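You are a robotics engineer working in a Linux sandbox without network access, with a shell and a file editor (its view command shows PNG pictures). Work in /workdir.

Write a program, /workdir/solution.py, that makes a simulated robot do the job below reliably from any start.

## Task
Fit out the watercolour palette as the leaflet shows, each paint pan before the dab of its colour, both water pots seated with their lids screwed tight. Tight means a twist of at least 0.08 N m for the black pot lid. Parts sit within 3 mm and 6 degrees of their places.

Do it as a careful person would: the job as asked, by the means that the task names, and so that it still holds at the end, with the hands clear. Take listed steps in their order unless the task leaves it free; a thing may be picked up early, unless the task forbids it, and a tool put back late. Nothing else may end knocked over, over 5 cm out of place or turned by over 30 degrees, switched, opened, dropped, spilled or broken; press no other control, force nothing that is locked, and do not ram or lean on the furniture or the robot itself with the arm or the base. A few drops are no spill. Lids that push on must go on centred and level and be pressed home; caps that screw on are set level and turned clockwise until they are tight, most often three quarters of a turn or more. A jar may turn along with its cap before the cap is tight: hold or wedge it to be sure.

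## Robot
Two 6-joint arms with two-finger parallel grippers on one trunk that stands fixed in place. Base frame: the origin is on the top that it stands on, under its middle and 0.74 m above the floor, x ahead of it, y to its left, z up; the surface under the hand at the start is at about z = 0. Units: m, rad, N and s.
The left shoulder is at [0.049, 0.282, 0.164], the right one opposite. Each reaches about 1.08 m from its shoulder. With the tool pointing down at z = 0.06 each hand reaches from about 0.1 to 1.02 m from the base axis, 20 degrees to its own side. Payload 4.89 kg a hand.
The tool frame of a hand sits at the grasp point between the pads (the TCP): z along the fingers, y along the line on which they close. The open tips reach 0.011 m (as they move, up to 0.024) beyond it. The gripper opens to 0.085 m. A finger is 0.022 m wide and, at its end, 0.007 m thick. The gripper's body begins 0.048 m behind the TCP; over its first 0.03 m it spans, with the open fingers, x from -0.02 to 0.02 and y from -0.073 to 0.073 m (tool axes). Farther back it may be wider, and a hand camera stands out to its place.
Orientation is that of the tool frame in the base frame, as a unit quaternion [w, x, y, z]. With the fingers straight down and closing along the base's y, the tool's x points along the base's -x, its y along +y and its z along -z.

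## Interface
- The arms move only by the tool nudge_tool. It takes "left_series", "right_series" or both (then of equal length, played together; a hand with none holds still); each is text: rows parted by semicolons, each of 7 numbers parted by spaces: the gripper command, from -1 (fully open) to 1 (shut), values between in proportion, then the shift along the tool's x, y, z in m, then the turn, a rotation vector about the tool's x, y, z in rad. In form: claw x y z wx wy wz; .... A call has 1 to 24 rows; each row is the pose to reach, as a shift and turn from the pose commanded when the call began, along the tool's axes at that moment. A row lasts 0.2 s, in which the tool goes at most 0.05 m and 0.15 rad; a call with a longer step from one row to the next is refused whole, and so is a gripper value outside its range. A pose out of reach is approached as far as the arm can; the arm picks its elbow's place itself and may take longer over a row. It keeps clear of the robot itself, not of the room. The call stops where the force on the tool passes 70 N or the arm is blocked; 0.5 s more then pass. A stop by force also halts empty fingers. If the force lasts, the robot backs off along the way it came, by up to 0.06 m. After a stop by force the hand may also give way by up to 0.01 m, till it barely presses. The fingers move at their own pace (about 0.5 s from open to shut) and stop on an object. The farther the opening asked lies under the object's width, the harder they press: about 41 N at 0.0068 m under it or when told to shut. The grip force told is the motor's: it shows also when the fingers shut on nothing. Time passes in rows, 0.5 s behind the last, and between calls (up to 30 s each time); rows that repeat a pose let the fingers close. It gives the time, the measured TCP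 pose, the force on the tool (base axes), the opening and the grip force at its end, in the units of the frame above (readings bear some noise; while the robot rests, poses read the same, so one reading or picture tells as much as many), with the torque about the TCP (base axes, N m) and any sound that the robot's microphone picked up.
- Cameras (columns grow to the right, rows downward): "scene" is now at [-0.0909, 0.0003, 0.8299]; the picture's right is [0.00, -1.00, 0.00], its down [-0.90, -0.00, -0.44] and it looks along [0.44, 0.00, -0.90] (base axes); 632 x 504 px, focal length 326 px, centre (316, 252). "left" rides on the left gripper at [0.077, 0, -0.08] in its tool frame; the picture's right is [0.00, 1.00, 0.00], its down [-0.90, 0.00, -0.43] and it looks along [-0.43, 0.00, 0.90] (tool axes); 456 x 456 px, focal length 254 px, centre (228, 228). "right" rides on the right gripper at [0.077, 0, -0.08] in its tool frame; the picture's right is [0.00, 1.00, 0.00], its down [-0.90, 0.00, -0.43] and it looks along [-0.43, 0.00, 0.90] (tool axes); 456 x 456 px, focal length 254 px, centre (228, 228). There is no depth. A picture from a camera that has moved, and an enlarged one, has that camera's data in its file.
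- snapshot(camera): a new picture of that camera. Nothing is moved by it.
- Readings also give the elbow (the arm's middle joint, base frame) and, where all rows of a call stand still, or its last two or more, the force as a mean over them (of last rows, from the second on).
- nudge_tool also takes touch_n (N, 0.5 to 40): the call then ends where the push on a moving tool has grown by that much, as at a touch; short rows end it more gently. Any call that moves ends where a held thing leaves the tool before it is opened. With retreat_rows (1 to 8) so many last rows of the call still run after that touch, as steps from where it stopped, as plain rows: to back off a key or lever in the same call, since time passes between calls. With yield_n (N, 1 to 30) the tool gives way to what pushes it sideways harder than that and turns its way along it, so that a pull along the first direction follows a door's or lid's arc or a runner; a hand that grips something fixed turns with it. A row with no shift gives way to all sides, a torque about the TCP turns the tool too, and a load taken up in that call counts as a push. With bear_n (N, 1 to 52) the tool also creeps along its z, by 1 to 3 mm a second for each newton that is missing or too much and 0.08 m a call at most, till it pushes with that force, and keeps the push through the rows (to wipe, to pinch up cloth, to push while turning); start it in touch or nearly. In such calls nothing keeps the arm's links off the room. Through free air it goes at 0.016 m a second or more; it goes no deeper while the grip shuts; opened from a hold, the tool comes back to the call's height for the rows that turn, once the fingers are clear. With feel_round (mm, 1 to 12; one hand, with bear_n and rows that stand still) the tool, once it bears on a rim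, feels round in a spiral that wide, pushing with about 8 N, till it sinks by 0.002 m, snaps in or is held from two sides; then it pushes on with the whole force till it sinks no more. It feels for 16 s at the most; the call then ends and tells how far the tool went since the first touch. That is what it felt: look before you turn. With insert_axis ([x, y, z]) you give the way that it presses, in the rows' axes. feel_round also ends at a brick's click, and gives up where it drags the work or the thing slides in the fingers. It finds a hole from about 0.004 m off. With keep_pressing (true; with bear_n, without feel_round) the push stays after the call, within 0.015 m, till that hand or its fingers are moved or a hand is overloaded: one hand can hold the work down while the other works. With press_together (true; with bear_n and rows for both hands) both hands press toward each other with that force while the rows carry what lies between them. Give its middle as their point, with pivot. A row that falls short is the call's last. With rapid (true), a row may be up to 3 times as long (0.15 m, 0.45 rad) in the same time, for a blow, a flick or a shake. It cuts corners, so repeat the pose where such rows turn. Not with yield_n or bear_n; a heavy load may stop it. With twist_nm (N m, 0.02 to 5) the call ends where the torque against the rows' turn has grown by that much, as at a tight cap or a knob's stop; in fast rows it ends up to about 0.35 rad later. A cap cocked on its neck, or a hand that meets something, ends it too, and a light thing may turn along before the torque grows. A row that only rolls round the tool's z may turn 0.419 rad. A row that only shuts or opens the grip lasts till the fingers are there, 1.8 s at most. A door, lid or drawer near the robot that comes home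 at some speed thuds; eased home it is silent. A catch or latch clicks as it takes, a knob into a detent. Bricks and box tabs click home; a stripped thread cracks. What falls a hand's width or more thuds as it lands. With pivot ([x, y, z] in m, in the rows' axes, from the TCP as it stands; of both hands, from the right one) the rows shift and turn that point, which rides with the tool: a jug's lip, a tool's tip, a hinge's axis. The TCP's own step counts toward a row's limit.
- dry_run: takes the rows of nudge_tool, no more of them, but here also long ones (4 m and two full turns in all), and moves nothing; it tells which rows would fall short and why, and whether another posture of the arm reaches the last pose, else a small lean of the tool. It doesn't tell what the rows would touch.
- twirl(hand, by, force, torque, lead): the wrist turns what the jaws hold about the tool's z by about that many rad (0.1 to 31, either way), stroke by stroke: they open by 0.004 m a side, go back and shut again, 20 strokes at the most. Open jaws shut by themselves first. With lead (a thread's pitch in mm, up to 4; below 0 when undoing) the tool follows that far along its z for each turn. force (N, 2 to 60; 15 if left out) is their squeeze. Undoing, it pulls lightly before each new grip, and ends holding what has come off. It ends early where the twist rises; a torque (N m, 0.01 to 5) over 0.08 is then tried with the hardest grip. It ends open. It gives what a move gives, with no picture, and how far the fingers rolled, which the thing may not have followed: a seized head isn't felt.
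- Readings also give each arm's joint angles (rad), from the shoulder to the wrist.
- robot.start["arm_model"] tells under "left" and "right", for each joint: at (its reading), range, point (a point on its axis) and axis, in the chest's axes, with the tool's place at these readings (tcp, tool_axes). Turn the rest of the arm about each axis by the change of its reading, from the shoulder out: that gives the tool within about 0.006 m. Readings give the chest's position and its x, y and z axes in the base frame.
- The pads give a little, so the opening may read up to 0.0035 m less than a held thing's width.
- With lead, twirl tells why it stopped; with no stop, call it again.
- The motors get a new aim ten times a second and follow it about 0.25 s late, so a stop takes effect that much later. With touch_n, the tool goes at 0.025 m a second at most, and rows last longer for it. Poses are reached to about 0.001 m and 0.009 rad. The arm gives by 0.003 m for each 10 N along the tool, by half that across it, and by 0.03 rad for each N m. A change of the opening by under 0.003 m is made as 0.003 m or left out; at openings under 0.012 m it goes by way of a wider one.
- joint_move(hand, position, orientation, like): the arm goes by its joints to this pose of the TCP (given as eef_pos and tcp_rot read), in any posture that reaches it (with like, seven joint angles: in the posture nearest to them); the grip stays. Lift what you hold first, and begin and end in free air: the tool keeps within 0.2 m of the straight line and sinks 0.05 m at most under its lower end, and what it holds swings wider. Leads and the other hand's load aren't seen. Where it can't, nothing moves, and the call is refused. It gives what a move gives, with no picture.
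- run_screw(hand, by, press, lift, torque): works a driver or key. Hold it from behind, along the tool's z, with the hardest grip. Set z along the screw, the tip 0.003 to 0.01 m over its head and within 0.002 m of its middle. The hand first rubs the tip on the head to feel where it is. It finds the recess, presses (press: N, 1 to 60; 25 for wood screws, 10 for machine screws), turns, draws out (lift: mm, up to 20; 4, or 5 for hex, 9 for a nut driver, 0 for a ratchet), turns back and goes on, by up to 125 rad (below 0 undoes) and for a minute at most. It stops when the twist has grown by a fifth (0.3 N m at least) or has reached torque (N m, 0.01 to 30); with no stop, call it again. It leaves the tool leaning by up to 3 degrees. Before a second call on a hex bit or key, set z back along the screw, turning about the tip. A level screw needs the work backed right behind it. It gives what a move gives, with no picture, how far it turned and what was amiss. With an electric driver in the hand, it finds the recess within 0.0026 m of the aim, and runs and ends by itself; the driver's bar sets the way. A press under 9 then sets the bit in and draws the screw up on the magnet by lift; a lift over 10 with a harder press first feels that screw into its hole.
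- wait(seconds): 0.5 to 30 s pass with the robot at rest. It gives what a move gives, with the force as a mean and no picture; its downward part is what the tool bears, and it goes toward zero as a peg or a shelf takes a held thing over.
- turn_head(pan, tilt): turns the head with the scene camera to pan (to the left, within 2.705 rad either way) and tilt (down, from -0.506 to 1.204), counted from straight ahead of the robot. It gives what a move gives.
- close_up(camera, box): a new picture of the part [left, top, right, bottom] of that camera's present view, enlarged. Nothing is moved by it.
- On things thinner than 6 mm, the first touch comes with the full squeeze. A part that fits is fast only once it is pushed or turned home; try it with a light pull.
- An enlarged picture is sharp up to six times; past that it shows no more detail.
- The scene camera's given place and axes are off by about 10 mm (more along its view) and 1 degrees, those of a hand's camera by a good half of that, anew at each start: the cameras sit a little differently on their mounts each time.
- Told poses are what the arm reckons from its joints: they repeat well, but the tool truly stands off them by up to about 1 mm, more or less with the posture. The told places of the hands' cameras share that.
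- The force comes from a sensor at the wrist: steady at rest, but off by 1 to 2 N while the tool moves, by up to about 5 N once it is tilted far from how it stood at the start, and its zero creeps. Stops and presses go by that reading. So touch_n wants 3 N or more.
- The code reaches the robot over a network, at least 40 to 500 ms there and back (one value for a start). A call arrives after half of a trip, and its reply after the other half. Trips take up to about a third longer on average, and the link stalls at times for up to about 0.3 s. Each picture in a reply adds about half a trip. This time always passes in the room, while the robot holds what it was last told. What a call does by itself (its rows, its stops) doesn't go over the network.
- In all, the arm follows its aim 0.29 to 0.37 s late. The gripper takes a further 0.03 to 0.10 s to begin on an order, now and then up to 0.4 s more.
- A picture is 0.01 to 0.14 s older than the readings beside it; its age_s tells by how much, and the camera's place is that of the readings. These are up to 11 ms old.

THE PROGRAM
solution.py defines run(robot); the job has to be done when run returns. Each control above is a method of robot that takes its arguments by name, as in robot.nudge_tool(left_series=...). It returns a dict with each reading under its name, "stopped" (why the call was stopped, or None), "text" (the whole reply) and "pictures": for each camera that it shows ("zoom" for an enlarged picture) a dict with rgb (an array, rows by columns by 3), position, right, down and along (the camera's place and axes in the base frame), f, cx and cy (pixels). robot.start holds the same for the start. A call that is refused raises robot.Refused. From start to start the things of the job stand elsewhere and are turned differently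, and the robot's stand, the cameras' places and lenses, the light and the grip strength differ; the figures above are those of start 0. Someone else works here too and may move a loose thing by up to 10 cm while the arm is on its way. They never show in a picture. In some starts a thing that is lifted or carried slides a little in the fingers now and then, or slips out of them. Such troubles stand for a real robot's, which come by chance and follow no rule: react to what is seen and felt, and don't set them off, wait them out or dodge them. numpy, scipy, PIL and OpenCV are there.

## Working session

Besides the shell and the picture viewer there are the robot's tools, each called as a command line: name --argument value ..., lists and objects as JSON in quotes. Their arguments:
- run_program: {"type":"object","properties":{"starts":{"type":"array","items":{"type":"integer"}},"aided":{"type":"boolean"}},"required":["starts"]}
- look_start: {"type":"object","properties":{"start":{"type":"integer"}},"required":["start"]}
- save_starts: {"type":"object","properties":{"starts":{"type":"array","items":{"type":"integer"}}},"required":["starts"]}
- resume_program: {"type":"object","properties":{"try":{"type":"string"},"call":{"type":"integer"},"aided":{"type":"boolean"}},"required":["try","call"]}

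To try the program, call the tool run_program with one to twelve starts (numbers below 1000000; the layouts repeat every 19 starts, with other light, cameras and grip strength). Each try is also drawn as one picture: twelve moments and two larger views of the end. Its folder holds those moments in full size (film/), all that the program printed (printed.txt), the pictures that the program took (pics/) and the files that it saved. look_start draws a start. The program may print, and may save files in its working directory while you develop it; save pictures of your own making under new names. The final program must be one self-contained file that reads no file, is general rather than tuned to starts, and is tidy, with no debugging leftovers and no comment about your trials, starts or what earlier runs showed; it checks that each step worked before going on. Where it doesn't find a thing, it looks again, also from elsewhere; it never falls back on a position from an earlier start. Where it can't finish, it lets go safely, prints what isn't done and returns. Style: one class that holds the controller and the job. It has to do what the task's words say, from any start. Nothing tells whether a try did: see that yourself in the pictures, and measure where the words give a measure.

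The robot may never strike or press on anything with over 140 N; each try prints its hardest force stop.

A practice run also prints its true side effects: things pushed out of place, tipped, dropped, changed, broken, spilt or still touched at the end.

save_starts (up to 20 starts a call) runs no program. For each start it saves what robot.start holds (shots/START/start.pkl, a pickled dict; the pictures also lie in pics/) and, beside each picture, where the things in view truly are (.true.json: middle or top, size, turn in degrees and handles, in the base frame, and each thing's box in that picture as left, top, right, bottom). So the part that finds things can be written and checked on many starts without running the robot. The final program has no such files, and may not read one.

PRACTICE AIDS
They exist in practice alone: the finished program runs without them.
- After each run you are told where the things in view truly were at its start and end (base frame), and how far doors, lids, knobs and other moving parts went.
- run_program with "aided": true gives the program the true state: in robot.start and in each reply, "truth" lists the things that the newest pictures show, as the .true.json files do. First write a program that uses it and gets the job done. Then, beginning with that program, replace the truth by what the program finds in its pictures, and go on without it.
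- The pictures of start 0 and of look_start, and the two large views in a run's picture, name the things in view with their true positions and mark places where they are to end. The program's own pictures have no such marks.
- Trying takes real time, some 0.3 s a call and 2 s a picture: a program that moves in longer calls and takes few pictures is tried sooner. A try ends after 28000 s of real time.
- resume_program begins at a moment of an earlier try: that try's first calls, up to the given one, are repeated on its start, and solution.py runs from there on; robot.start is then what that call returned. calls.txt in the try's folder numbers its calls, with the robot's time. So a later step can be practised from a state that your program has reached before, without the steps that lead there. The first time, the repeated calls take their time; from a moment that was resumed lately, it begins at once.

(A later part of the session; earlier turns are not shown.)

```bash
cd /workdir; cat src/40_detect.py; cat dev/n8.py
```

```text
    # ------------------------------------------------------------ finding the parts

    def over_palette(self, points):
        return (np.abs(carry(inverse(self.palette), points)[..., :2]) < np.array(PALETTE_SIZE) / 2).all(-1)

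    def showing(self, kind, pose):
        """A part's model but for the edges that are sunk in the palette."""
        points = carry(pose, self.models[kind][:, :3])
        return self.models[kind][(points[:, 2] > PALETTE_TOP - 0.002) | ~self.over_palette(points)]

    @staticmethod
    def aligned(kind, pose, reference):
        """Among the poses of a part that look the same, the one that is turned least from the reference."""
        if kind in ("pan", "pot"):
            poses = [pose @ frame(NONE, spin) for spin in spins(360, 180 if kind == "pan" else 90)]
            return min(poses, key=lambda other: gap(other, reference)[1])
        axis = 0 if kind == "brush" else 2
        return frame(pose[:3, 3], turn(swing(reference[:3, axis], pose[:3, axis])) @ reference[:3, :3])

    def near(self, kind, pose, place, leeway=1.0):
        """Whether a part at a pose counts as sitting in a place. Nothing guides a brush lengthwise, so it is held to less."""
        distance, angle = gap(self.aligned(kind, pose, place), place)
        tilt = angle_between(pose[:3, 2], Z) if kind in POCKETED else 0
        slide = abs((pose - place)[:3, 3] @ place[:3, 0]) if kind == "brush" else 0
        return max(distance / SEAT_SHIFT, slide / SEAT_SLIDE, angle / SEAT_TURN, tilt / SEAT_TILT) < leeway

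    def busy_spots(self, views, middle, radius):
        """The places around a point where the views show edges that run more ways than one."""
        xs, ys = middle[0] + span(radius, 0.002), middle[1] + span(radius, 0.002)
        points = grid(xs, ys, [0.02]).reshape(len(xs), len(ys), 3)
        total, seen = 0, 0
        for view in views:
            scale = view.focal / np.linalg.norm(middle - view.pose[:3, 3])
            field = self.edge_field(view, 0.0002 * scale)
            field = np.dstack([field, np.maximum(np.linalg.norm(field, axis=2) - 0.1, 0)])
            pixels = self.project(view, points)
            field = cv2.GaussianBlur(sample(cv2.GaussianBlur(field, (0, 0), 0.001 * scale), pixels), (0, 0), 6)
            clear = sample(view.clear, pixels)
            total, seen = total + clear * (field[..., 2] - 0.6 * np.linalg.norm(field[..., :2], axis=2)), seen + clear
        bustle = total / np.maximum(seen, 1)
        peaks = (bustle == cv2.dilate(bustle, np.ones((7, 7)))) & (bustle > 0.015)
        return points[peaks][np.argsort(-bustle[peaks])] * (1, 1, 0)

    @staticmethod
    def attitudes(kind, upright):
        """Rotations that a part may be found in: upright, or else leaning, on its side or overturned."""
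        own = {"pan": spins(180, 15), "pot": spins(90, 15), "lid": [np.eye(3), turn(np.pi * X)], "dish": [np.eye(3)]}[kind]
        if upright:
            return own
        leaning = [turn(0.42 * spin[:, 0]) @ other for spin in spins(360, 45) for other in own]
        lying = [spin @ turn(np.pi / 2 * axis) for spin in spins(360, 15) for axis in ((X, Y) if kind == "pan" else (X,))]
        return leaning + lying + [turn(np.pi * X) @ other for other in own]

    def colour_at(self, view, points, normal):
        """The median colour of points on a face, or None where the view doesn't show it."""
        pixels = self.project(view, points)[None]
        seen = sample(view.clear, pixels)[0] > 0.99
        if seen.sum() < 0.3 * len(points) or unit(view.pose[:3, 3] - points.mean(0)) @ normal < 0.2:
            return None
        return np.median(sample(view.image, pixels)[0][seen], axis=0) + 2

    def tints(self, views, pose, paint, white):
        """A paint's colour against the white beside it, from each view that shows both."""
        pairs = [[self.colour_at(view, carry(pose, points), pose[:3, 2]) for points in (paint, white)] for view in views]
        return [colour / reference for colour, reference in pairs if colour is not None and reference is not None]

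    def pan_tints(self, pose, views):
        rim = edge_rectangle(0.0075 * Z, SIZE["pan"][:2] - 0.001, 0.002)[:, :3]
        return self.tints(views, pose, grid(span(0.006, 0.002), span(0.01, 0.002), [0.007]), rim)

    def paint_side_up(self, pose, views):
        """A pan's pose or that pose turned over, whichever has its top where the paint is."""
        return min(pose, pose @ TURNED_OVER, key=lambda side: np.min(self.pan_tints(side, views) or PALEST_PAINT))

    def hue(self, pose, views):
        """The shares of red, green and blue in the middle of a part, and its brightness against its surroundings."""
        colours, shades = [], []
        for view in views:
            ray = unit(view.pose[:3, 3] - pose[:3, 3])
            colour = self.colour_at(view, carry(pose, grid(span(0.012, 0.002), span(0.002, 0.002), span(0.002, 0.002))), ray)
            around = self.colour_at(view, pose[:3, 3] + edge_oval(NONE, 0.035, 24)[:, :3], ray)
            if colour is not None and around is not None:
                colours.append(colour / colour.sum())
                shades.append(colour.sum() / around.sum())
        return (np.mean(colours, axis=0), min(shades)) if colours else (np.full(3, np.nan), np.nan)

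    def borne_out(self, kind, pose, views):
        """The support for a part at a pose. A brush looks much the same end for end, so its ferrule must differ from its handle."""
        support = self.support(self.showing(kind, pose), pose, views, 0.0008)
        if kind == "brush":
            handle, ferrule = (self.hue(pose @ frame(along * X), views)[0] for along in (0, FERRULE))
            if np.linalg.norm(handle - ferrule) < 0.09:
                return 0 * support
        return support

    def judged(self, kind, pose, views):
        """A sighting: how much speaks for a part at a pose, and its colour where that matters."""
        support = self.borne_out(kind, pose, views)
        (red, green, blue), shade = self.hue(pose, views)
        tints = self.pan_tints(pose, views) if kind == "pan" else []
        plausible = {"pan": not tints or np.min(tints) < PALEST_PAINT,
                     "brush": max(red, blue) > 0.42 and green < 0.33 and min(red, blue) < 0.27,
                     "pot": max(red, green, blue) < 0.41,
                     "dish": max(red, green, blue) < 0.43 and shade > 0.75,
                     "lid": max(red, green, blue) < 0.43 and shade < 0.85}[kind]
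        likelihood = 0.85 if kind not in ("pan", "brush") and pose[2, 2] < -0.5 else 1
        agreement = support.sum() / max(len(support), 25)
        return SimpleNamespace(
            kind=kind, pose=pose, plausible=plausible, agreement=agreement, sure=agreement > 0.8, doubts=0,
            evidence=likelihood * (support - 0.45).sum() / len(self.models[kind]) / len(views),
            tints=tints if plausible and pose[2, 2] > 0.7 else [],
            colour=("red" if red > blue else "blue") if kind == "brush" else None)

    def best_sighting(self, kind, guesses, views):
        """Draws a part onto the views from each of some guesses, and keeps the best."""
        leeway = [0.005, 0.005, 0.002, 0.1, 0.1, 0.2]
        poses = [self.fit(self.models[kind], guess, views, (0.003, 0.002), leeway) for guess in guesses]
        if kind == "pan":
            poses = [self.paint_side_up(pose, views) for pose in poses]
        poses = [self.fit(self.showing(kind, pose), pose, views, (0.0015, 0.001), leeway) for pose in poses]
        if kind == "brush":
            poses = [self.aligned(kind, pose, self.levelled(pose, 0)) for pose in poses]
        return max((self.judged(kind, pose, views) for pose in poses), key=lambda sighting: (sighting.plausible, sighting.evidence))

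    def sight_part(self, kind, spot, upright, views, ground):
        """The best sighting of a part that rests near a spot, on one of the levels that a height map has there."""
        outline, reach = self.outline(kind), max(0.6 * SIZE[kind][0], 0.018)
        cells = self.cells(spot + grid(span(reach + 0.006, 0.006), span(reach + 0.006, 0.006), [0]))
        levels = [level for level in (0, MAT_TOP, PALETTE_TOP, PAN_TOP) if np.isclose(ground[cells[:, 0], cells[:, 1]], level, atol=0.002).any()]
        shifts = grid(span(reach, 0.003), span(reach, 0.003), levels or [0])
        poses = [frame(spot - (outline @ rotation[2]).min() * Z, rotation) for rotation in self.attitudes(kind, upright)]
        return self.best_sighting(kind, self.search(self.models[kind][::2], poses, shifts, views, 0.0012)[:2 if upright else 6], views)

    def handle_clouds(self, colour, views, middle, radius):
        """The long clusters of points in space that all views show in the colour of a brush's handle."""
        across = span(radius + 0.06, 0.003)
        points = grid(middle[0] + across, middle[1] + across, 0.02 + span(0.045, 0.003)).reshape(len(across), -1, 3)
        seen = painted = 0
        for view in views:
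            red, green, blue = cv2.split((view.image + 2) / (view.image + 2).sum(2, keepdims=True))
            paint = (red > 0.45) & (green < 0.27) if colour == "red" else (blue > 0.41) & (red < 0.29)
            glint = int(0.007 * view.focal / np.linalg.norm(middle - view.pose[:3, 3]))
            paint = cv2.morphologyEx(paint.astype(np.float32), cv2.MORPH_CLOSE, np.ones((glint | 1, glint | 1)))
            pixels = self.project(view, points)
            clear = sample(view.clear, pixels) > 0.99
            seen, painted = seen + clear, painted + (clear & (sample(paint, pixels) > 0.5))
        labels, count = ndimage.label(((seen > 1) & (painted == seen)).reshape(len(across), len(across), -1), np.ones((3, 3, 3)))
        clouds = [points.reshape(-1, 3)[labels.ravel() == label + 1] for label in range(count)]
        return [cloud for cloud in clouds if np.linalg.norm(np.ptp(cloud[:, :2], axis=0)) > 0.04]

    def sight_brush(self, cloud, views):
        """The best sighting of a brush that lies along a cloud of points, either way round."""
        model, middle, guesses = self.models["brush"], cloud.mean(0), []
        heading = np.r_[np.linalg.eigh(np.cov(cloud[:, :2].T))[1][:, -1], 0]
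        slope = np.polyfit((cloud - middle) @ heading, cloud[:, 2], 1)[0]
        for way, tilt in itertools.product((1, -1), np.arctan(slope) + span(0.07, 0.07)):
            axis = way * (heading * np.cos(tilt) + Z * np.sin(tilt))
            pose = frame(middle + HANDLE_OFFSET * axis, np.c_[axis, unit(np.cross(Z, axis)), np.cross(axis, unit(np.cross(Z, axis)))])
            pose = self.fit(model, pose, views, (0.002, 0.0015), [0.002, 0.002, 0.002, 0.05, 0.05, 0.05])
            guesses += self.search(model, [pose], np.outer(span(0.05, 0.001), pose[:3, 0]), views, 0.0008)
        return self.best_sighting("brush", guesses, views)

    @staticmethod
    def distance_to(part, point):
        """How far a point lies from a part's core, seen from above."""
        core = max(SIZE[part.kind][0] - SIZE[part.kind][1], 0) / 2
        offset = (point - part.pose[:3, 3]) * (1, 1, 0)
        return np.linalg.norm((offset - part.pose[:3, 0] * np.clip(offset @ part.pose[:3, 0], -core, core))[:2])

    def overlap(self, first, second):
        """Whether two parts lie in the same place, seen from above."""
        room = 0.4 * (SIZE[first.kind][:2].min() + SIZE[second.kind][:2].min())
        return min(self.distance_to(first, second.pose[:3, 3]), self.distance_to(second, first.pose[:3, 3])) < room

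    def lies_on(self, upper, lower):
        """Whether a part has been clearly seen on top of another."""
        return upper.sure and self.overlap(upper, lower) and (upper.pose - lower.pose)[2, 3] > 0.006

    def rules_out(self, part, sighting):
        """Whether a sighting can't be right if a part is. There is one brush of each colour, and it may lie across anything."""
        if sighting.kind == "brush":
            return sighting.colour == part.colour
        return self.overlap(sighting, part) and not self.lies_on(sighting, part)

    def sightings(self, views, middle, radius, missing, found):
        """Tries the kinds that are still missing around a point, the likeliest ways first. Tells with each sighting what evidence is enough.

        The parts that are known or found meanwhile are hidden in the views.
        """
        ground = self.height_map([])
        if "brush" in missing():
            yield from self.brush_sightings(self.without(views, self.parts), middle, radius)
        for upright, tries in ((True, 40), (False, 24)):
            rest = self.without(views, self.parts + found)
            for spot, kind in itertools.product(self.busy_spots(rest, middle, radius)[:tries], COMPACT):
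                if kind in missing() and all(self.distance_to(part, spot) > 0.5 * SIZE[part.kind][1] for part in self.parts + found):
                    yield self.sight_part(kind, spot, upright, rest, ground), 0.22 if upright else 0.16
        if missing():
            yield from (entry for entry in self.sightings_on_pans(views, middle, radius, missing) if entry[0].sure)

    def brush_sightings(self, views, middle, radius):
        for colour in BRUSH_PLACES:
            yield from ((self.sight_brush(cloud, views), 0.16) for cloud in self.handle_clouds(colour, views, middle, radius))

    def sightings_on_pans(self, views, middle, radius, missing):
        """Tries for what may have fallen onto the seated pans, at those that the views show least of."""
        pans = [slot.part for slot in self.slots if slot.kind == "pan" and slot.part and self.distance_to(slot.part, middle) < radius]
        views, ground = self.without(views, self.others(*pans)), self.height_map(pans)
        pans.sort(key=lambda pan: (self.support(self.showing("pan", pan.pose), pan.pose, views, 0.0008) - 0.85).sum())
        if pans and "brush" in missing():
            yield from self.brush_sightings(views, middle, radius)
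        for upright, pan, along, kind in itertools.product((True, False), pans[:4], (-0.014, 0.014), COMPACT):
            if kind in missing():
                yield self.sight_part(kind, carry(pan.pose, along * Y) * (1, 1, 0), upright, views, ground), 0.22

    def find_parts(self, views, middle, radius, wanted):
        """Sightings of parts around a point, but for the known ones. Wanted counts them by kind."""
        ground, found, doubtful = self.height_map([]), [], []

        def missing():
            return [kind for kind, count in wanted.items() if sum(part.kind == kind for part in found) < count]

        def accept(sighting):
            if sighting.kind in missing() and not any(self.rules_out(part, sighting) for part in self.parts + found):
                found.append(sighting)

        for sighting, enough in self.sightings(views, middle, radius, missing, found):
            if not sighting.plausible or self.headroom(ground, sighting.pose, 0.6 * self.filling(sighting.kind))[0] < -0.009:
                continue
            if sighting.sure and sighting.evidence > enough:
                accept(sighting)
            elif sighting.evidence > 0.11 and all(gap(sighting.pose, pose)[0] > 0.005 for pose in self.phantoms):
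                doubtful.append(sighting)
        for sighting in sorted(doubtful, key=lambda sighting: -sighting.evidence):
            accept(sighting)
        return found
exec(open('/workdir/dev/n4.py').read().replace("__name__=='__main__'","0"))
job, vs = some_views('runs/032_start174', 1452, 1e9); state(job, vs[0].items)
rest=job.without(vs,job.parts)
for cloud in job.handle_clouds('red',rest,middle_of(vs),0.19):
    s=job.sight_brush(cloud,rest); print(s.pose[:3,3],s.agreement,s.evidence,s.plausible,[p.kind for p in job.parts if job.overlap(s,p)], job.headroom(job.height_map([]), s.pose, 0.6*job.filling('brush')))
print([(p.kind,p.pose[:3,3],p.agreement) for p in job.find_parts(vs,middle_of(vs),0.19,{'brush':1})])
```

```bash
cd /workdir; cat src/50_plan.py; grep -n "cradles" src/*
```

```text
    # ----------------------------------------------------------------- planning

    def possible_grips(self, kind):
        """Ways to hold a part, in sets of equal width and firmness: tool poses in the part's frame, and their flaws."""
        half = SIZE[kind] / 2
        if kind == "pan":
            axes, core = [(Y, 0), (X, 0.4), (Z, 0.8)], grid(*(span(0.9 * extent, 0.0015) for extent in half))
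        elif kind == "pot":
            axes, core = [(Y, 0), (X, 0)], grid(span(0.01, 0.002), span(0.01, 0.002), np.arange(-0.016, 0.007, 0.0015))
        elif kind == "brush":
            axes, core = [(turn(roll * X) @ Y, 0) for roll in span(0.5, 0.25)], grid(span(0.008, 0.002), [0], span(0.004, 0.001))
        else:
            axes, core = [(spin @ Y, 0) for spin in spins(180, 15)], grid([0], [0], span(half[2], 0.0005))
            axes += [(Z, 1.0)] if kind == "lid" else []
        sets, asides = {}, (0, -0.005, 0.005, -0.0085, 0.0085, -0.012, 0.012)[:{"pan": 7, "lid": 5}.get(kind, 3)]
        for (axis, flaw), way in itertools.product(axes, (1, -1)):
            width = 2 * half[1] if kind in ("lid", "dish", "brush") and axis[2] < 0.9 else 2 * half @ axis
            first = unit(np.cross(np.cross(Z, axis), axis)) if axis[2] < 0.9 else X
            for pitch in np.radians(range(-50, 51, 10) if kind == "brush" else range(-180, 180, 10)):
                approach = turn(pitch * axis) @ first
                rotation = np.c_[np.cross(way * axis, approach), way * axis, approach]
                local = core @ rotation
                for aside, depth in itertools.product(asides, GRIP_DEPTHS[kind]):
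                    cover = np.mean((np.abs(local[:, 0] - aside) < 0.0095) & (local[:, 2] < depth))
                    firm = cover > (0.3 if abs(aside) < 0.006 else 0.15) and depth > (0.003 if kind == "brush" else -0.002)
                    if cover > 0.03:
                        grip = frame(rotation @ (aside, 0, depth - self.tip_length(width)), rotation)
                        weakness = 2 * (1 - cover) + 20 * abs(aside) if firm else 0.2 / cover
                        sets.setdefault((round(width, 4), firm), []).append((grip, flaw + weakness))
        return [SimpleNamespace(width=width, firm=firm, poses=np.array([grip for grip, _ in grips]),
                                flaws=np.array([flaw for _, flaw in grips])) for (width, firm), grips in sets.items()]

    def surroundings(self, parts):
        """Height maps widened by the margins that the fingers and the hand need, and by ampler ones."""
        heights = self.height_map(parts)
        return [self.widened(heights, margin) for margin in (0.002, 0.004, 0.010)]

    def hardship(self, hand, tools, width, surroundings):
        """For each tool pose, how awkward it is to hold something of a width there; infinite where it can't be done."""
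        tight, medium, ample = surroundings
        cost = np.full(len(tools), np.inf)
        lean = np.arccos(np.clip(-tools[:, 2, 2], -1, 1))
        raised = tools.copy()
        raised[:, 2, 3] += HOVER
        index = np.flatnonzero((lean < 1.2) & self.posture(hand, tools).fine & self.posture(hand, raised).fine)
        fingers, body = (np.vstack(points) for points in zip(self.hand_points(width), self.hand_points(width + GRIP_PLAY)))
        for heights, points, least in ((tight, fingers, 0.0012), (medium, body, 0.003)):
            index = index[self.headroom(heights, tools[index], points) > least]
        if not len(index):
            return cost
        room = np.minimum(*(self.elbow_room(hand, poses[index], width + GRIP_PLAY) for poses in (tools, raised)))
        cost[index] = (lean[index] ** 2 + 0.02 * self.posture(hand, tools[index]).roll ** 2
                       + np.where(room > 0.003, 0.5 * (room < 0.012), np.inf)
                       + 0.6 * (self.headroom(medium, tools[index], fingers) < 0.0012)
                       + 0.5 * (self.headroom(ample, tools[index], body) < 0.008))
        return cost

    def shunned(self, hand, tools):
        """Which of the tool poses resemble one that the arm has failed to get to."""
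        like = np.zeros(len(tools), bool)
        for other, pose in self.failures:
            if other == hand:
                near = np.linalg.norm(tools[:, :3, 3] - pose[:3, 3], axis=1) < 0.02
                like |= near & ((tools[:, :3, :3] * pose[:3, :3]).sum((1, 2)) > 1 + 2 * np.cos(0.2))
        return like

    def takings(self, hand, kind, pose, surroundings, firm=True):
        """The firm or else the slight grips by which a hand can take a part at a pose, with their costs."""
        sets = []
        for grips in (grips for grips in self.grips[kind] if grips.firm == firm):
            tools = pose @ grips.poses
            costs = grips.flaws + 0.5 * self.hardship(hand, tools, grips.width, surroundings)
            usable = np.isfinite(costs) & ~self.shunned(hand, tools)
            sets.append(SimpleNamespace(width=grips.width, poses=grips.poses[usable], costs=costs[usable]))
        return sets

    def best_move(self, hand, takings, goals, surroundings, most_lean):
        """The best way to bring a part to one of the goals without changing the grip, or None."""
        best = None
        for grips, goal in itertools.product(takings, goals):
            tools = goal @ grips.poses
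            index = np.flatnonzero((-tools[:, 2, 2] > np.cos(most_lean)) & (grips.costs < (best.cost if best else np.inf)))
            index = index[~self.shunned(hand, tools[index])]
            costs = grips.costs[index] + self.hardship(hand, tools[index], grips.width, surroundings)
            if costs.min(initial=np.inf) < (best.cost if best else np.inf):
                best = SimpleNamespace(hand=hand, goal=goal, grip=grips.poses[index[costs.argmin()]], width=grips.width,
                                       cost=costs.min(), slot=None)
        return best

    def place_of(self, slot):
        """The pose that a part has when it sits in a slot."""
        return self.palette @ slot.place

    def landing_of(self, slot):
        """The pose in which a part is set into a slot: a lid rests higher until it is screwed down."""
        return shifted(self.place_of(slot), THREAD_TRAVEL * slot.loose * Z)

    def free_spots(self, part, near):
        """A few level places on or by the mats with room around them, the best first."""
        heights = self.height_map(self.others(part))
        room = 0.5 * np.linalg.norm(SIZE[part.kind][:2]) + 0.008
        level = self.widened(heights, room) + self.widened(-heights, room) < 0.001
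        free = cv2.distanceTransform((heights < MAT_TOP + 0.001).astype(np.uint8), cv2.DIST_L2, 3) * MAP_CELL
        spots = np.vstack([carry(mat, grid(span(0.18, 0.01), span(0.18, 0.01), [0])) for mat in self.mats.values()])
        rows, columns = self.cells(spots).T
        spots[:, 2] = heights[rows, columns]
        reach = np.min([np.linalg.norm((spots - ARM_BASE * (1, side, 1))[:, :2], axis=1) for side in SIDE.values()], axis=0)
        merit = np.minimum(free[rows, columns], 0.08) - 0.1 * np.linalg.norm(spots - near, axis=1) - np.maximum(0.3 - reach, 0)
        merit[~level[rows, columns] | (spots[:, 2] > MAT_TOP + 0.001)] = -np.inf
        chosen = []
        while len(chosen) < 5 and np.isfinite(merit.max()):
            chosen.append(spots[merit.argmax()])
            merit[np.linalg.norm(spots - chosen[-1], axis=1) < 0.07] = -np.inf
        return chosen

    def standing(self, kind, spot, rotation):
        """The pose of a part that touches the level of a spot."""
        return frame(spot - (self.outline(kind) @ rotation[2]).min() * Z, rotation)

    def come_to_rest(self, kind, pose):
        """The pose that a part takes when it is let go, upright if it leans only a little."""
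        if pose[2, 2] < 0.7:
            return pose
        spot = np.r_[pose[:2, 3], carry(pose, self.outline(kind))[:, 2].min()]
        return self.standing(kind, spot, turn(swing(pose[:3, 2], Z)) @ pose[:3, :3])

    def propped(self, lid, out):
        """Free poses in which a lid stands on its rim with its top against the side of the palette that faces one way."""
        heights = self.widened(self.height_map(self.others(lid)), 0.002)
        spots = out * (np.r_[PALETTE_SIZE, 0] / 2 + SIZE["lid"][2] / 2 + 0.002) + np.outer(span(0.08, 0.04), np.cross(Z, out))
        poses = [self.standing("lid", spot * (1, 1, 0), self.palette[:3, :3] @ turn(swing(Z, -out))) for spot in carry(self.palette, spots)]
        return [pose for pose in poses if self.headroom(heights, pose, self.filling("lid") * (1, 1, 0.3))[0] > -0.002]

    def stages(self, part, upness, onward=False):
        """Sets of poses in which a part may be set down, the best first: nearer to upright or, unless it is to get onward, as it lies."""
        kind, lying = part.kind, np.pi / 2
        tilts = [0, 0.3, 0.55] if upness > -0.7 else [lying]
        if upness < 0.7 and not onward:
            tilts.append(lying if upness > -0.7 else np.pi)
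        for tilt in tilts:
            own = spins(360, 30 if kind in ROUND else 90) if 0 < tilt < np.pi else [np.eye(3)]
            if kind == "lid" and tilt == lying:
                yield from ([pose @ frame(NONE, spin) for pose in self.propped(part, out) for spin in own] for out in (X, -X, Y, -Y))
                continue
            for spot in self.free_spots(part, part.pose[:3, 3]):
                yield [self.standing(kind, spot, yaw @ turn(tilt * Y) @ spin) for yaw in spins(360, 30) for spin in own]

    def plan(self, part, slot):
        """The next move that brings a part nearer its slot: into it, or to where it can be taken better."""
        kind, load = part.kind, self.load
        hands = ["left", "right"] if kind == "pan" else ["right", "left"]
        around = self.surroundings(self.others(part))
        at_slot = self.surroundings(self.others(part, slot.base and slot.base.part))
        goals = [self.landing_of(slot) @ frame(NONE, spin) for spin in spins(360, {"pan": 180, "pot": 90, "brush": 360}.get(kind, 30))]
        ready = part.pose[2, 2] > 0.7 and (kind != "pan" or part.tints) and not (load and load.setbacks > 2)

        def into_slot(hand, takings):
            return self.best_move(hand, takings, goals, at_slot, 0.7 if kind == "brush" else 0.45)

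        def leads_on(hand, rest):
            takings = self.takings(hand, kind, rest, around)
            if rest[2, 2] > 0.7:
                return into_slot(hand, takings)
            return any(self.best_move(hand, takings, stages, around, 1.15) for stages in self.stages(part, rest[2, 2], onward=True))

        for firm, hand in [(True, load.hand)] if load else itertools.product((True, False), hands):
            if load:
                takings = [SimpleNamespace(width=load.width, poses=load.grip[None], costs=np.zeros(1))]
            else:
                takings = self.takings(hand, kind, part.pose, around, firm)
            if not any(len(grips.costs) for grips in takings):
                continue
            move = ready and firm and into_slot(hand, takings)
            if move:
                move.slot = slot
                return move
            for stages in self.stages(part, part.pose[2, 2]):
                moves = [self.best_move(hand, takings, [stage], around, 1.15) for stage in stages]
                for move in sorted(filter(None, moves), key=lambda move: move.cost)[:3]:
                    if any(leads_on(other, self.come_to_rest(kind, move.goal)) for other in hands):
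                        return move
        return None
src/00_head.py:263:        self.cradles = []
src/20_motion.py:178:        rests = self.cradles + [self.palette @ frame((x, y, 0)) for x, y in BRUSH_PLACES.values()]
src/45_stock.py:80:                self.cradles.append(self.levelled(part.pose, MAT_TOP))
```

```bash
cd /workdir; cat src/00_head.py
```

```text
"""Fits out the watercolour palette: paint pans, water pots, lids, brushes and dishes.

Every part is found by fitting an edge model of it to the pictures. Grasps and
paths are planned against a height map of what has been found.
"""
import itertools
from functools import partial
from types import SimpleNamespace

import cv2
import numpy as np
from scipy import ndimage
from scipy.optimize import least_squares, linear_sum_assignment
from scipy.spatial.transform import Rotation

X, Y, Z = np.eye(3)
NONE = np.zeros(3)
DOWN = np.diag([-1.0, 1.0, -1.0])
TURNED_OVER = np.diag([-1.0, 1.0, -1.0, 1.0])
SIDE = {"left": 1, "right": -1}
OTHER = {"left": "right", "right": "left"}

# The robot.
ARM_BASE = np.array([0.06, 0.42, 0.164])
UPPER_ARM, FOREARM, WRIST_OFFSET, WRIST_LINK, HAND_LENGTH = 0.425, 0.392, 0.134, 0.1, 0.242
ELBOW_LIMIT, ROLL_LIMIT = 2.80, 2.88
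FULL_OPENING = 0.085
ROW_SHIFT, ROW_TURN, MAX_ROWS = 0.047, 0.143, 24
ROBOT_FEET = [(0.06, 0.42, 0.08, 0.1), (0.06, -0.42, 0.08, 0.1), (-0.01, 0, 0.06, 0.9)]  # x, y, radius, top
MAST = [((0, 0, 0), (-0.09, 0, 0.8), 0.02), ((-0.01, 0, 0), (-0.01, 0, 0.035), 0.045)]  # two ends and a radius
SELF_MARGIN, WALL_MARGIN = 0.035, 0.012
PARKING = {"left": np.array([0.50, 0.40, 0.40]), "right": np.array([0.55, -0.30, 0.42])}
ROOMY_SPOTS = np.array([[0.38, 0.28, 0], [0.42, 0.02, 0]])  # toward which the left hand makes its detours

# The furnishings. The palette's frame lies in the middle of its top face. Walls rise at the table's far and right edges.
TABLE_SIZE, WALL_SIDES = (0.850, 1.238), (X, -Y)
TABLE_SPOTS = [np.array([x, y, 0]) for x in (0.22, 0.48) for y in (0.5, 0.2, -0.2, -0.5)]
PALETTE_SIZE, PALETTE_TOP = (0.296, 0.220), 0.020
MAT_SIZE, MAT_TOP = (0.300, 0.260), 0.009
LEAFLET_WIDTH, LEAFLET_SLOPE, LEAFLET_LEAN = 0.420, 0.297, 0.55
PAN_PITCH = 0.033
PAN_PLACES = [(-0.128 + PAN_PITCH * column, 0.072 - 0.060 * row) for row in range(2) for column in range(6)]
DAB_OFFSET = 0.026
STRIP_SIZE, STRIP_PLACES = (0.198, 0.014), [(-0.0455, y + DAB_OFFSET, 0) for _, y in PAN_PLACES[::6]]
POT_PLACES = [(0.112, 0.074), (0.112, 0.004)]
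DISH_PLACES = [(0.044, -0.072), (0.110, -0.072)]
BRUSH_PLACES = {"red": (-0.068, -0.052), "blue": (-0.068, -0.088)}
REST_OFFSET, REST_FLOOR, REST_TOP = 0.026, 0.008, 0.016

# The parts: their boxes, and how deep they sit in their places.
SIZE = {
    "pan": np.array([0.021, 0.032, 0.015]),
    "pot": np.array([0.036, 0.036, 0.038]),
    "lid": np.array([0.037, 0.037, 0.015]),
    "dish": np.array([0.050, 0.050, 0.018]),
    "brush": np.array([0.145, 0.012, 0.012]),
}
STOCK = {"pan": 12, "pot": 2, "lid": 2, "dish": 2, "brush": 2}
SEAT_DEPTH = {"pan": 0.005, "pot": 0.009, "dish": 0.004, "brush": -REST_FLOOR}
SEAT_SHIFT, SEAT_SLIDE, SEAT_TURN, SEAT_TILT = 0.0023, 0.0017, np.radians(4.5), np.radians(2.8)
POCKETED, ROUND, COMPACT = ("pan", "pot", "dish"), ("lid", "dish"), ("pan", "pot", "lid", "dish")
POT_BODY = 0.026
FERRULE, HANDLE_OFFSET = 0.044, 0.012  # how far a brush's ferrule lies before its middle, and its handle's middle behind it
PAN_TOP, TALLEST_PART = 0.030, 0.047
PALEST_PAINT = 0.85  # every paint is darker than this share of white in one of its colours

# The lids' thread. The twist is what a lid is tightened to, with a margin over the 0.08 N m asked.
THREAD_PITCH, THREAD_TRAVEL, TIGHT_TWIST = 0.003, 0.0048, 0.13
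STROKE, STROKE_ROW, LAST_STEP, LAST_STEPS = 2.4, 0.12, 0.04, 15

# Handling. A grip's depth is how far the finger tips reach past the part's middle.
GRIP_DEPTHS = {"pan": (0.005, 0.0025, 0.0007, -0.001, -0.0025, -0.004), "pot": (0.008, 0.005, 0.002, -0.001, -0.004),
               "lid": (0.0035, 0.0015, -0.001, -0.0035), "dish": (0.003, 0.001, -0.001, -0.004), "brush": (0.009, 0.0065, 0.004, 0.002)}
RIM_HEIGHT = {"pan": 0.0022, "pot": 0.003, "lid": 0.0025, "dish": 0.0008}  # a part that bears this high has missed its pocket
SEATING_PUSH = 8
GRIP_PLAY, SQUEEZE, HOVER = 0.009, 0.012, 0.045
MOST_TRIES, MOST_SETBACKS, ROUNDS = 24, 6, 3

# The leeway of a fit for a thing that stands level: shifts in m, then turns in rad.
LEVEL = (1, 1, 1e-5, 1e-5, 1e-5, 1)

# The height map.
MAP_CORNER, MAP_CELL, MAP_SHAPE = np.array([-0.2, -0.9]), 0.002, (600, 1000)


def unit(vector):
    return vector / np.maximum(np.linalg.norm(vector, axis=-1, keepdims=True), 1e-12)


def turn(vector):
    return Rotation.from_rotvec(vector).as_matrix()


def turn_vector(matrix):
    return Rotation.from_matrix(matrix).as_rotvec()


def spins(degrees, step):
    """Rotations about z in even steps."""
    return [turn(angle * Z) for angle in np.radians(range(0, degrees, step))]


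def wrap(angle):
    return (angle + np.pi) % (2 * np.pi) - np.pi


def angle_between(first, second):
    return np.arccos(np.clip(np.dot(first, second), -1, 1))


def swing(start, end):
    """The shortest rotation vector that takes one unit vector to another."""
    return unit(np.cross(start, end)) * angle_between(start, end)


def frame(position, rotation=np.eye(3)):
    pose = np.eye(4)
    pose[:3, :3], pose[:3, 3] = rotation, position
    return pose


def inverse(pose):
    return frame(-pose[:3, :3].T @ pose[:3, 3], pose[:3, :3].T)


def shifted(pose, shift):
    return frame(pose[:3, 3] + shift, pose[:3, :3])


def carry(pose, points):
    return np.asarray(points) @ pose[:3, :3].T + pose[:3, 3]


def gap(pose, other):
    """The distance and the angle between two poses."""
    return np.linalg.norm((pose - other)[:3, 3]), np.linalg.norm(turn_vector(pose[:3, :3].T @ other[:3, :3]))


def rod_distances(points, starts, spans):
    """For each of many cases, the distances from some points to some straight lines between two ends."""
    lengths = (spans ** 2).sum(2)[:, None] + 1e-9
    along = points @ spans.transpose(0, 2, 1) - (starts * spans).sum(2)[:, None]
    direct = (points ** 2).sum(2)[..., None] - 2 * points @ starts.transpose(0, 2, 1) + (starts ** 2).sum(2)[:, None]
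    share = np.clip(along / lengths, 0, 1)
    return np.sqrt(np.maximum(direct - share * (2 * along - share * lengths), 0))


def grid(*axes):
    return np.stack(np.meshgrid(*axes, indexing="ij"), -1).reshape(-1, len(axes))


def span(half, step):
    """Evenly spaced values from -half to half."""
    return np.linspace(-half, half, 2 * int(round(half / step)) + 1)


def sample(image, pixels):
    """Bilinear samples of an image at a two-dimensional array of pixels; zero outside it."""
    return cv2.remap(image, np.ascontiguousarray(pixels, np.float32), None, cv2.INTER_LINEAR)


# An edge model is an array with one row for each point on an edge: its place, the
# edge's direction, the normals of the two faces that meet there, the direction of its
# brighter side where that is known, and a radius. With a radius, the point lies on the
# axis of something round and stands for its outline.

def edge_line(start, end, step, face=NONE, other_face=NONE, bright=NONE):
    start, end = np.array(start, float), np.array(end, float)
    count = max(2, round(np.linalg.norm(end - start) / step))
    points = start + np.outer((np.arange(count) + 0.5) / count, end - start)
    return np.c_[points, np.tile(np.r_[unit(end - start), face, other_face, bright, 0], (count, 1))]


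def edge_rectangle(middle, size, step, face=Z, wall=0, bright=0):
    """A level rectangle. Wall and bright count outward; a wall of 0 is a flat mark."""
    edges = []
    for out, along in ((X, Y), (-X, Y), (Y, X), (-Y, X)):
        centre, half = np.array(middle) + out * np.r_[size, 0] / 2, along * np.r_[size, 0] / 2
        edges.append(edge_line(centre - half, centre + half, step, face, wall * out if wall else face, bright * out))
    return np.vstack(edges)


def edge_oval(middle, radii, count, face=Z, wall=0, bright=0):
    angles = (np.arange(count) + 0.5) * 2 * np.pi / count
    radii = np.r_[np.broadcast_to(radii, 2), 0]
    out = np.c_[np.cos(angles), np.sin(angles), np.zeros(count)]
    faces = np.tile(face, (count, 1))
    return np.c_[middle + out * radii, unit(np.cross(Z, out) * radii), faces,
                 wall * out if wall else faces, bright * out, np.zeros(count)]


def edge_box(size, bottom, top, step):
    edges = [edge_rectangle(top * Z, size, step, Z, 1, -1), edge_rectangle(bottom * Z, size, step, -Z, 1)]
    for x, y in grid([-1, 1], [-1, 1]):
        corner = np.array([x * size[0], y * size[1], 0]) / 2
        edges.append(edge_line(corner + bottom * Z, corner + top * Z, step, x * X, y * Y))
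    return np.vstack(edges)


def edge_round(heights, radii, step):
    """The two outlines of a shape that is round about z."""
    edges = np.vstack([edge_line(heights[0] * Z, heights[-1] * Z, step), edge_line(heights[-1] * Z, heights[0] * Z, step)])
    edges[:, 15] = np.interp(edges[:, 2], heights, radii)
    return edges


def posed(model, pose):
    edges = model.copy()
    edges[:, :15] = (model[:, :15].reshape(-1, 3) @ pose[:3, :3].T).reshape(-1, 15)
    edges[:, :3] += pose[:3, 3]
    return edges


def edge_models():
    palette = [edge_rectangle(NONE, PALETTE_SIZE, 0.006, Z, 1)]
    palette += [edge_rectangle(place, STRIP_SIZE, 0.005, bright=-1) for place in STRIP_PLACES]
    dabs = [edge_oval((x, y + DAB_OFFSET, 0), (0.01233, 0.0053), 14, bright=1) for x, y in PAN_PLACES]
    pockets = [edge_rectangle((x, y, 0), (0.0237, 0.0347), 0.006, bright=1) for x, y in PAN_PLACES]
    pockets += [edge_rectangle((x, y, 0), (0.039, 0.039), 0.004, bright=1) for x, y in POT_PLACES]
    pockets += [edge_oval((x, y, 0), 0.0264, 40, bright=1) for x, y in DISH_PLACES]
    sheet = edge_rectangle(LEAFLET_SLOPE / 2 * X, (LEAFLET_SLOPE, LEAFLET_WIDTH), 0.008)

    pan = [edge_box(SIZE["pan"][:2], -0.0075, 0.0075, 0.0025),
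           edge_rectangle(0.0075 * Z, SIZE["pan"][:2] - 0.002, 0.002, bright=1)]
    pot = [edge_box(SIZE["pot"][:2], -0.019, POT_BODY - 0.019, 0.004), edge_round((0.011, 0.019), (0.015, 0.015), 0.003),
           edge_oval(0.019 * Z, 0.015, 36, bright=-1), edge_oval(0.019 * Z, 0.0124, 36, bright=1)]
    dish = [edge_oval(0.0083 * Z, 0.0249, 60, Z, 1, -1), edge_oval(0.009 * Z, 0.0223, 60, bright=1),
            edge_oval(-0.007 * Z, 0.025, 50, -Z, 1), edge_round((-0.007, 0.008), (0.025, 0.025), 0.003)]
    lid = [edge_oval(0.0079 * Z, 0.0178, 60, Z, 1), edge_oval(-0.0069 * Z, 0.0186, 44, -Z, 1),
           edge_oval(-0.0073 * Z, 0.0154, 30, -Z), edge_round((-0.0075, 0.0065), (0.0189, 0.0189), 0.003)]
    brush = [edge_round((-0.0725, -0.0425, 0.034), (0.0025, 0.006, 0.006), 0.002),
             edge_oval(0.034 * Z, 0.006, 40, NONE, 1), edge_oval(0.0545 * Z, 0.0031, 20, NONE, 1),
             edge_oval(-0.0725 * Z, 0.0025, 16, NONE, 1)]
    return {
        "board": np.vstack(palette),
        "palette": np.vstack(palette + dabs),
        "pockets": np.vstack(palette + dabs + pockets),
        "mat": edge_rectangle(NONE, MAT_SIZE, 0.008, Z, 1, -1),
        "table": edge_rectangle(NONE, TABLE_SIZE, 0.02),
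        "leaflet": posed(sheet, frame(0.005 * Z, turn((LEAFLET_LEAN - np.pi / 2) * Y))),
        "pan": np.vstack(pan),
        "pot": np.vstack(pot),
        "dish": np.vstack(dish),
        "lid": np.vstack(lid),
        "brush": posed(np.vstack(brush), frame(NONE, turn(np.pi / 2 * Y))),
    }


class PaletteJob:
    """The controller of both arms and the job that it does with them."""

    def __init__(self, robot):
        self.robot = robot
        self.reading = dict(robot.start)
        self.models = edge_models()
        self.aim = {hand: self.measured(hand) for hand in SIDE}
        self.opening = {hand: FULL_OPENING for hand in SIDE}
        self.mount = {hand: inverse(self.told_camera(robot.start["pictures"][hand])) @ self.aim[hand] for hand in SIDE}
        self.correction = {camera: np.eye(4) for camera in ("left", "right", "scene")}
        self.palette = self.leaflet = None
        self.mats = {}
        self.walls = []
        self.cradles = []
        self.parts = []
        self.slots = []
        self.stock = dict(STOCK)
        self.load = None
        self.failures = []
        self.phantoms = []
        self.surveyed = []
        self.parked = {hand: True for hand in SIDE}
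        self.grips = {kind: self.possible_grips(kind) for kind in SIZE}
```

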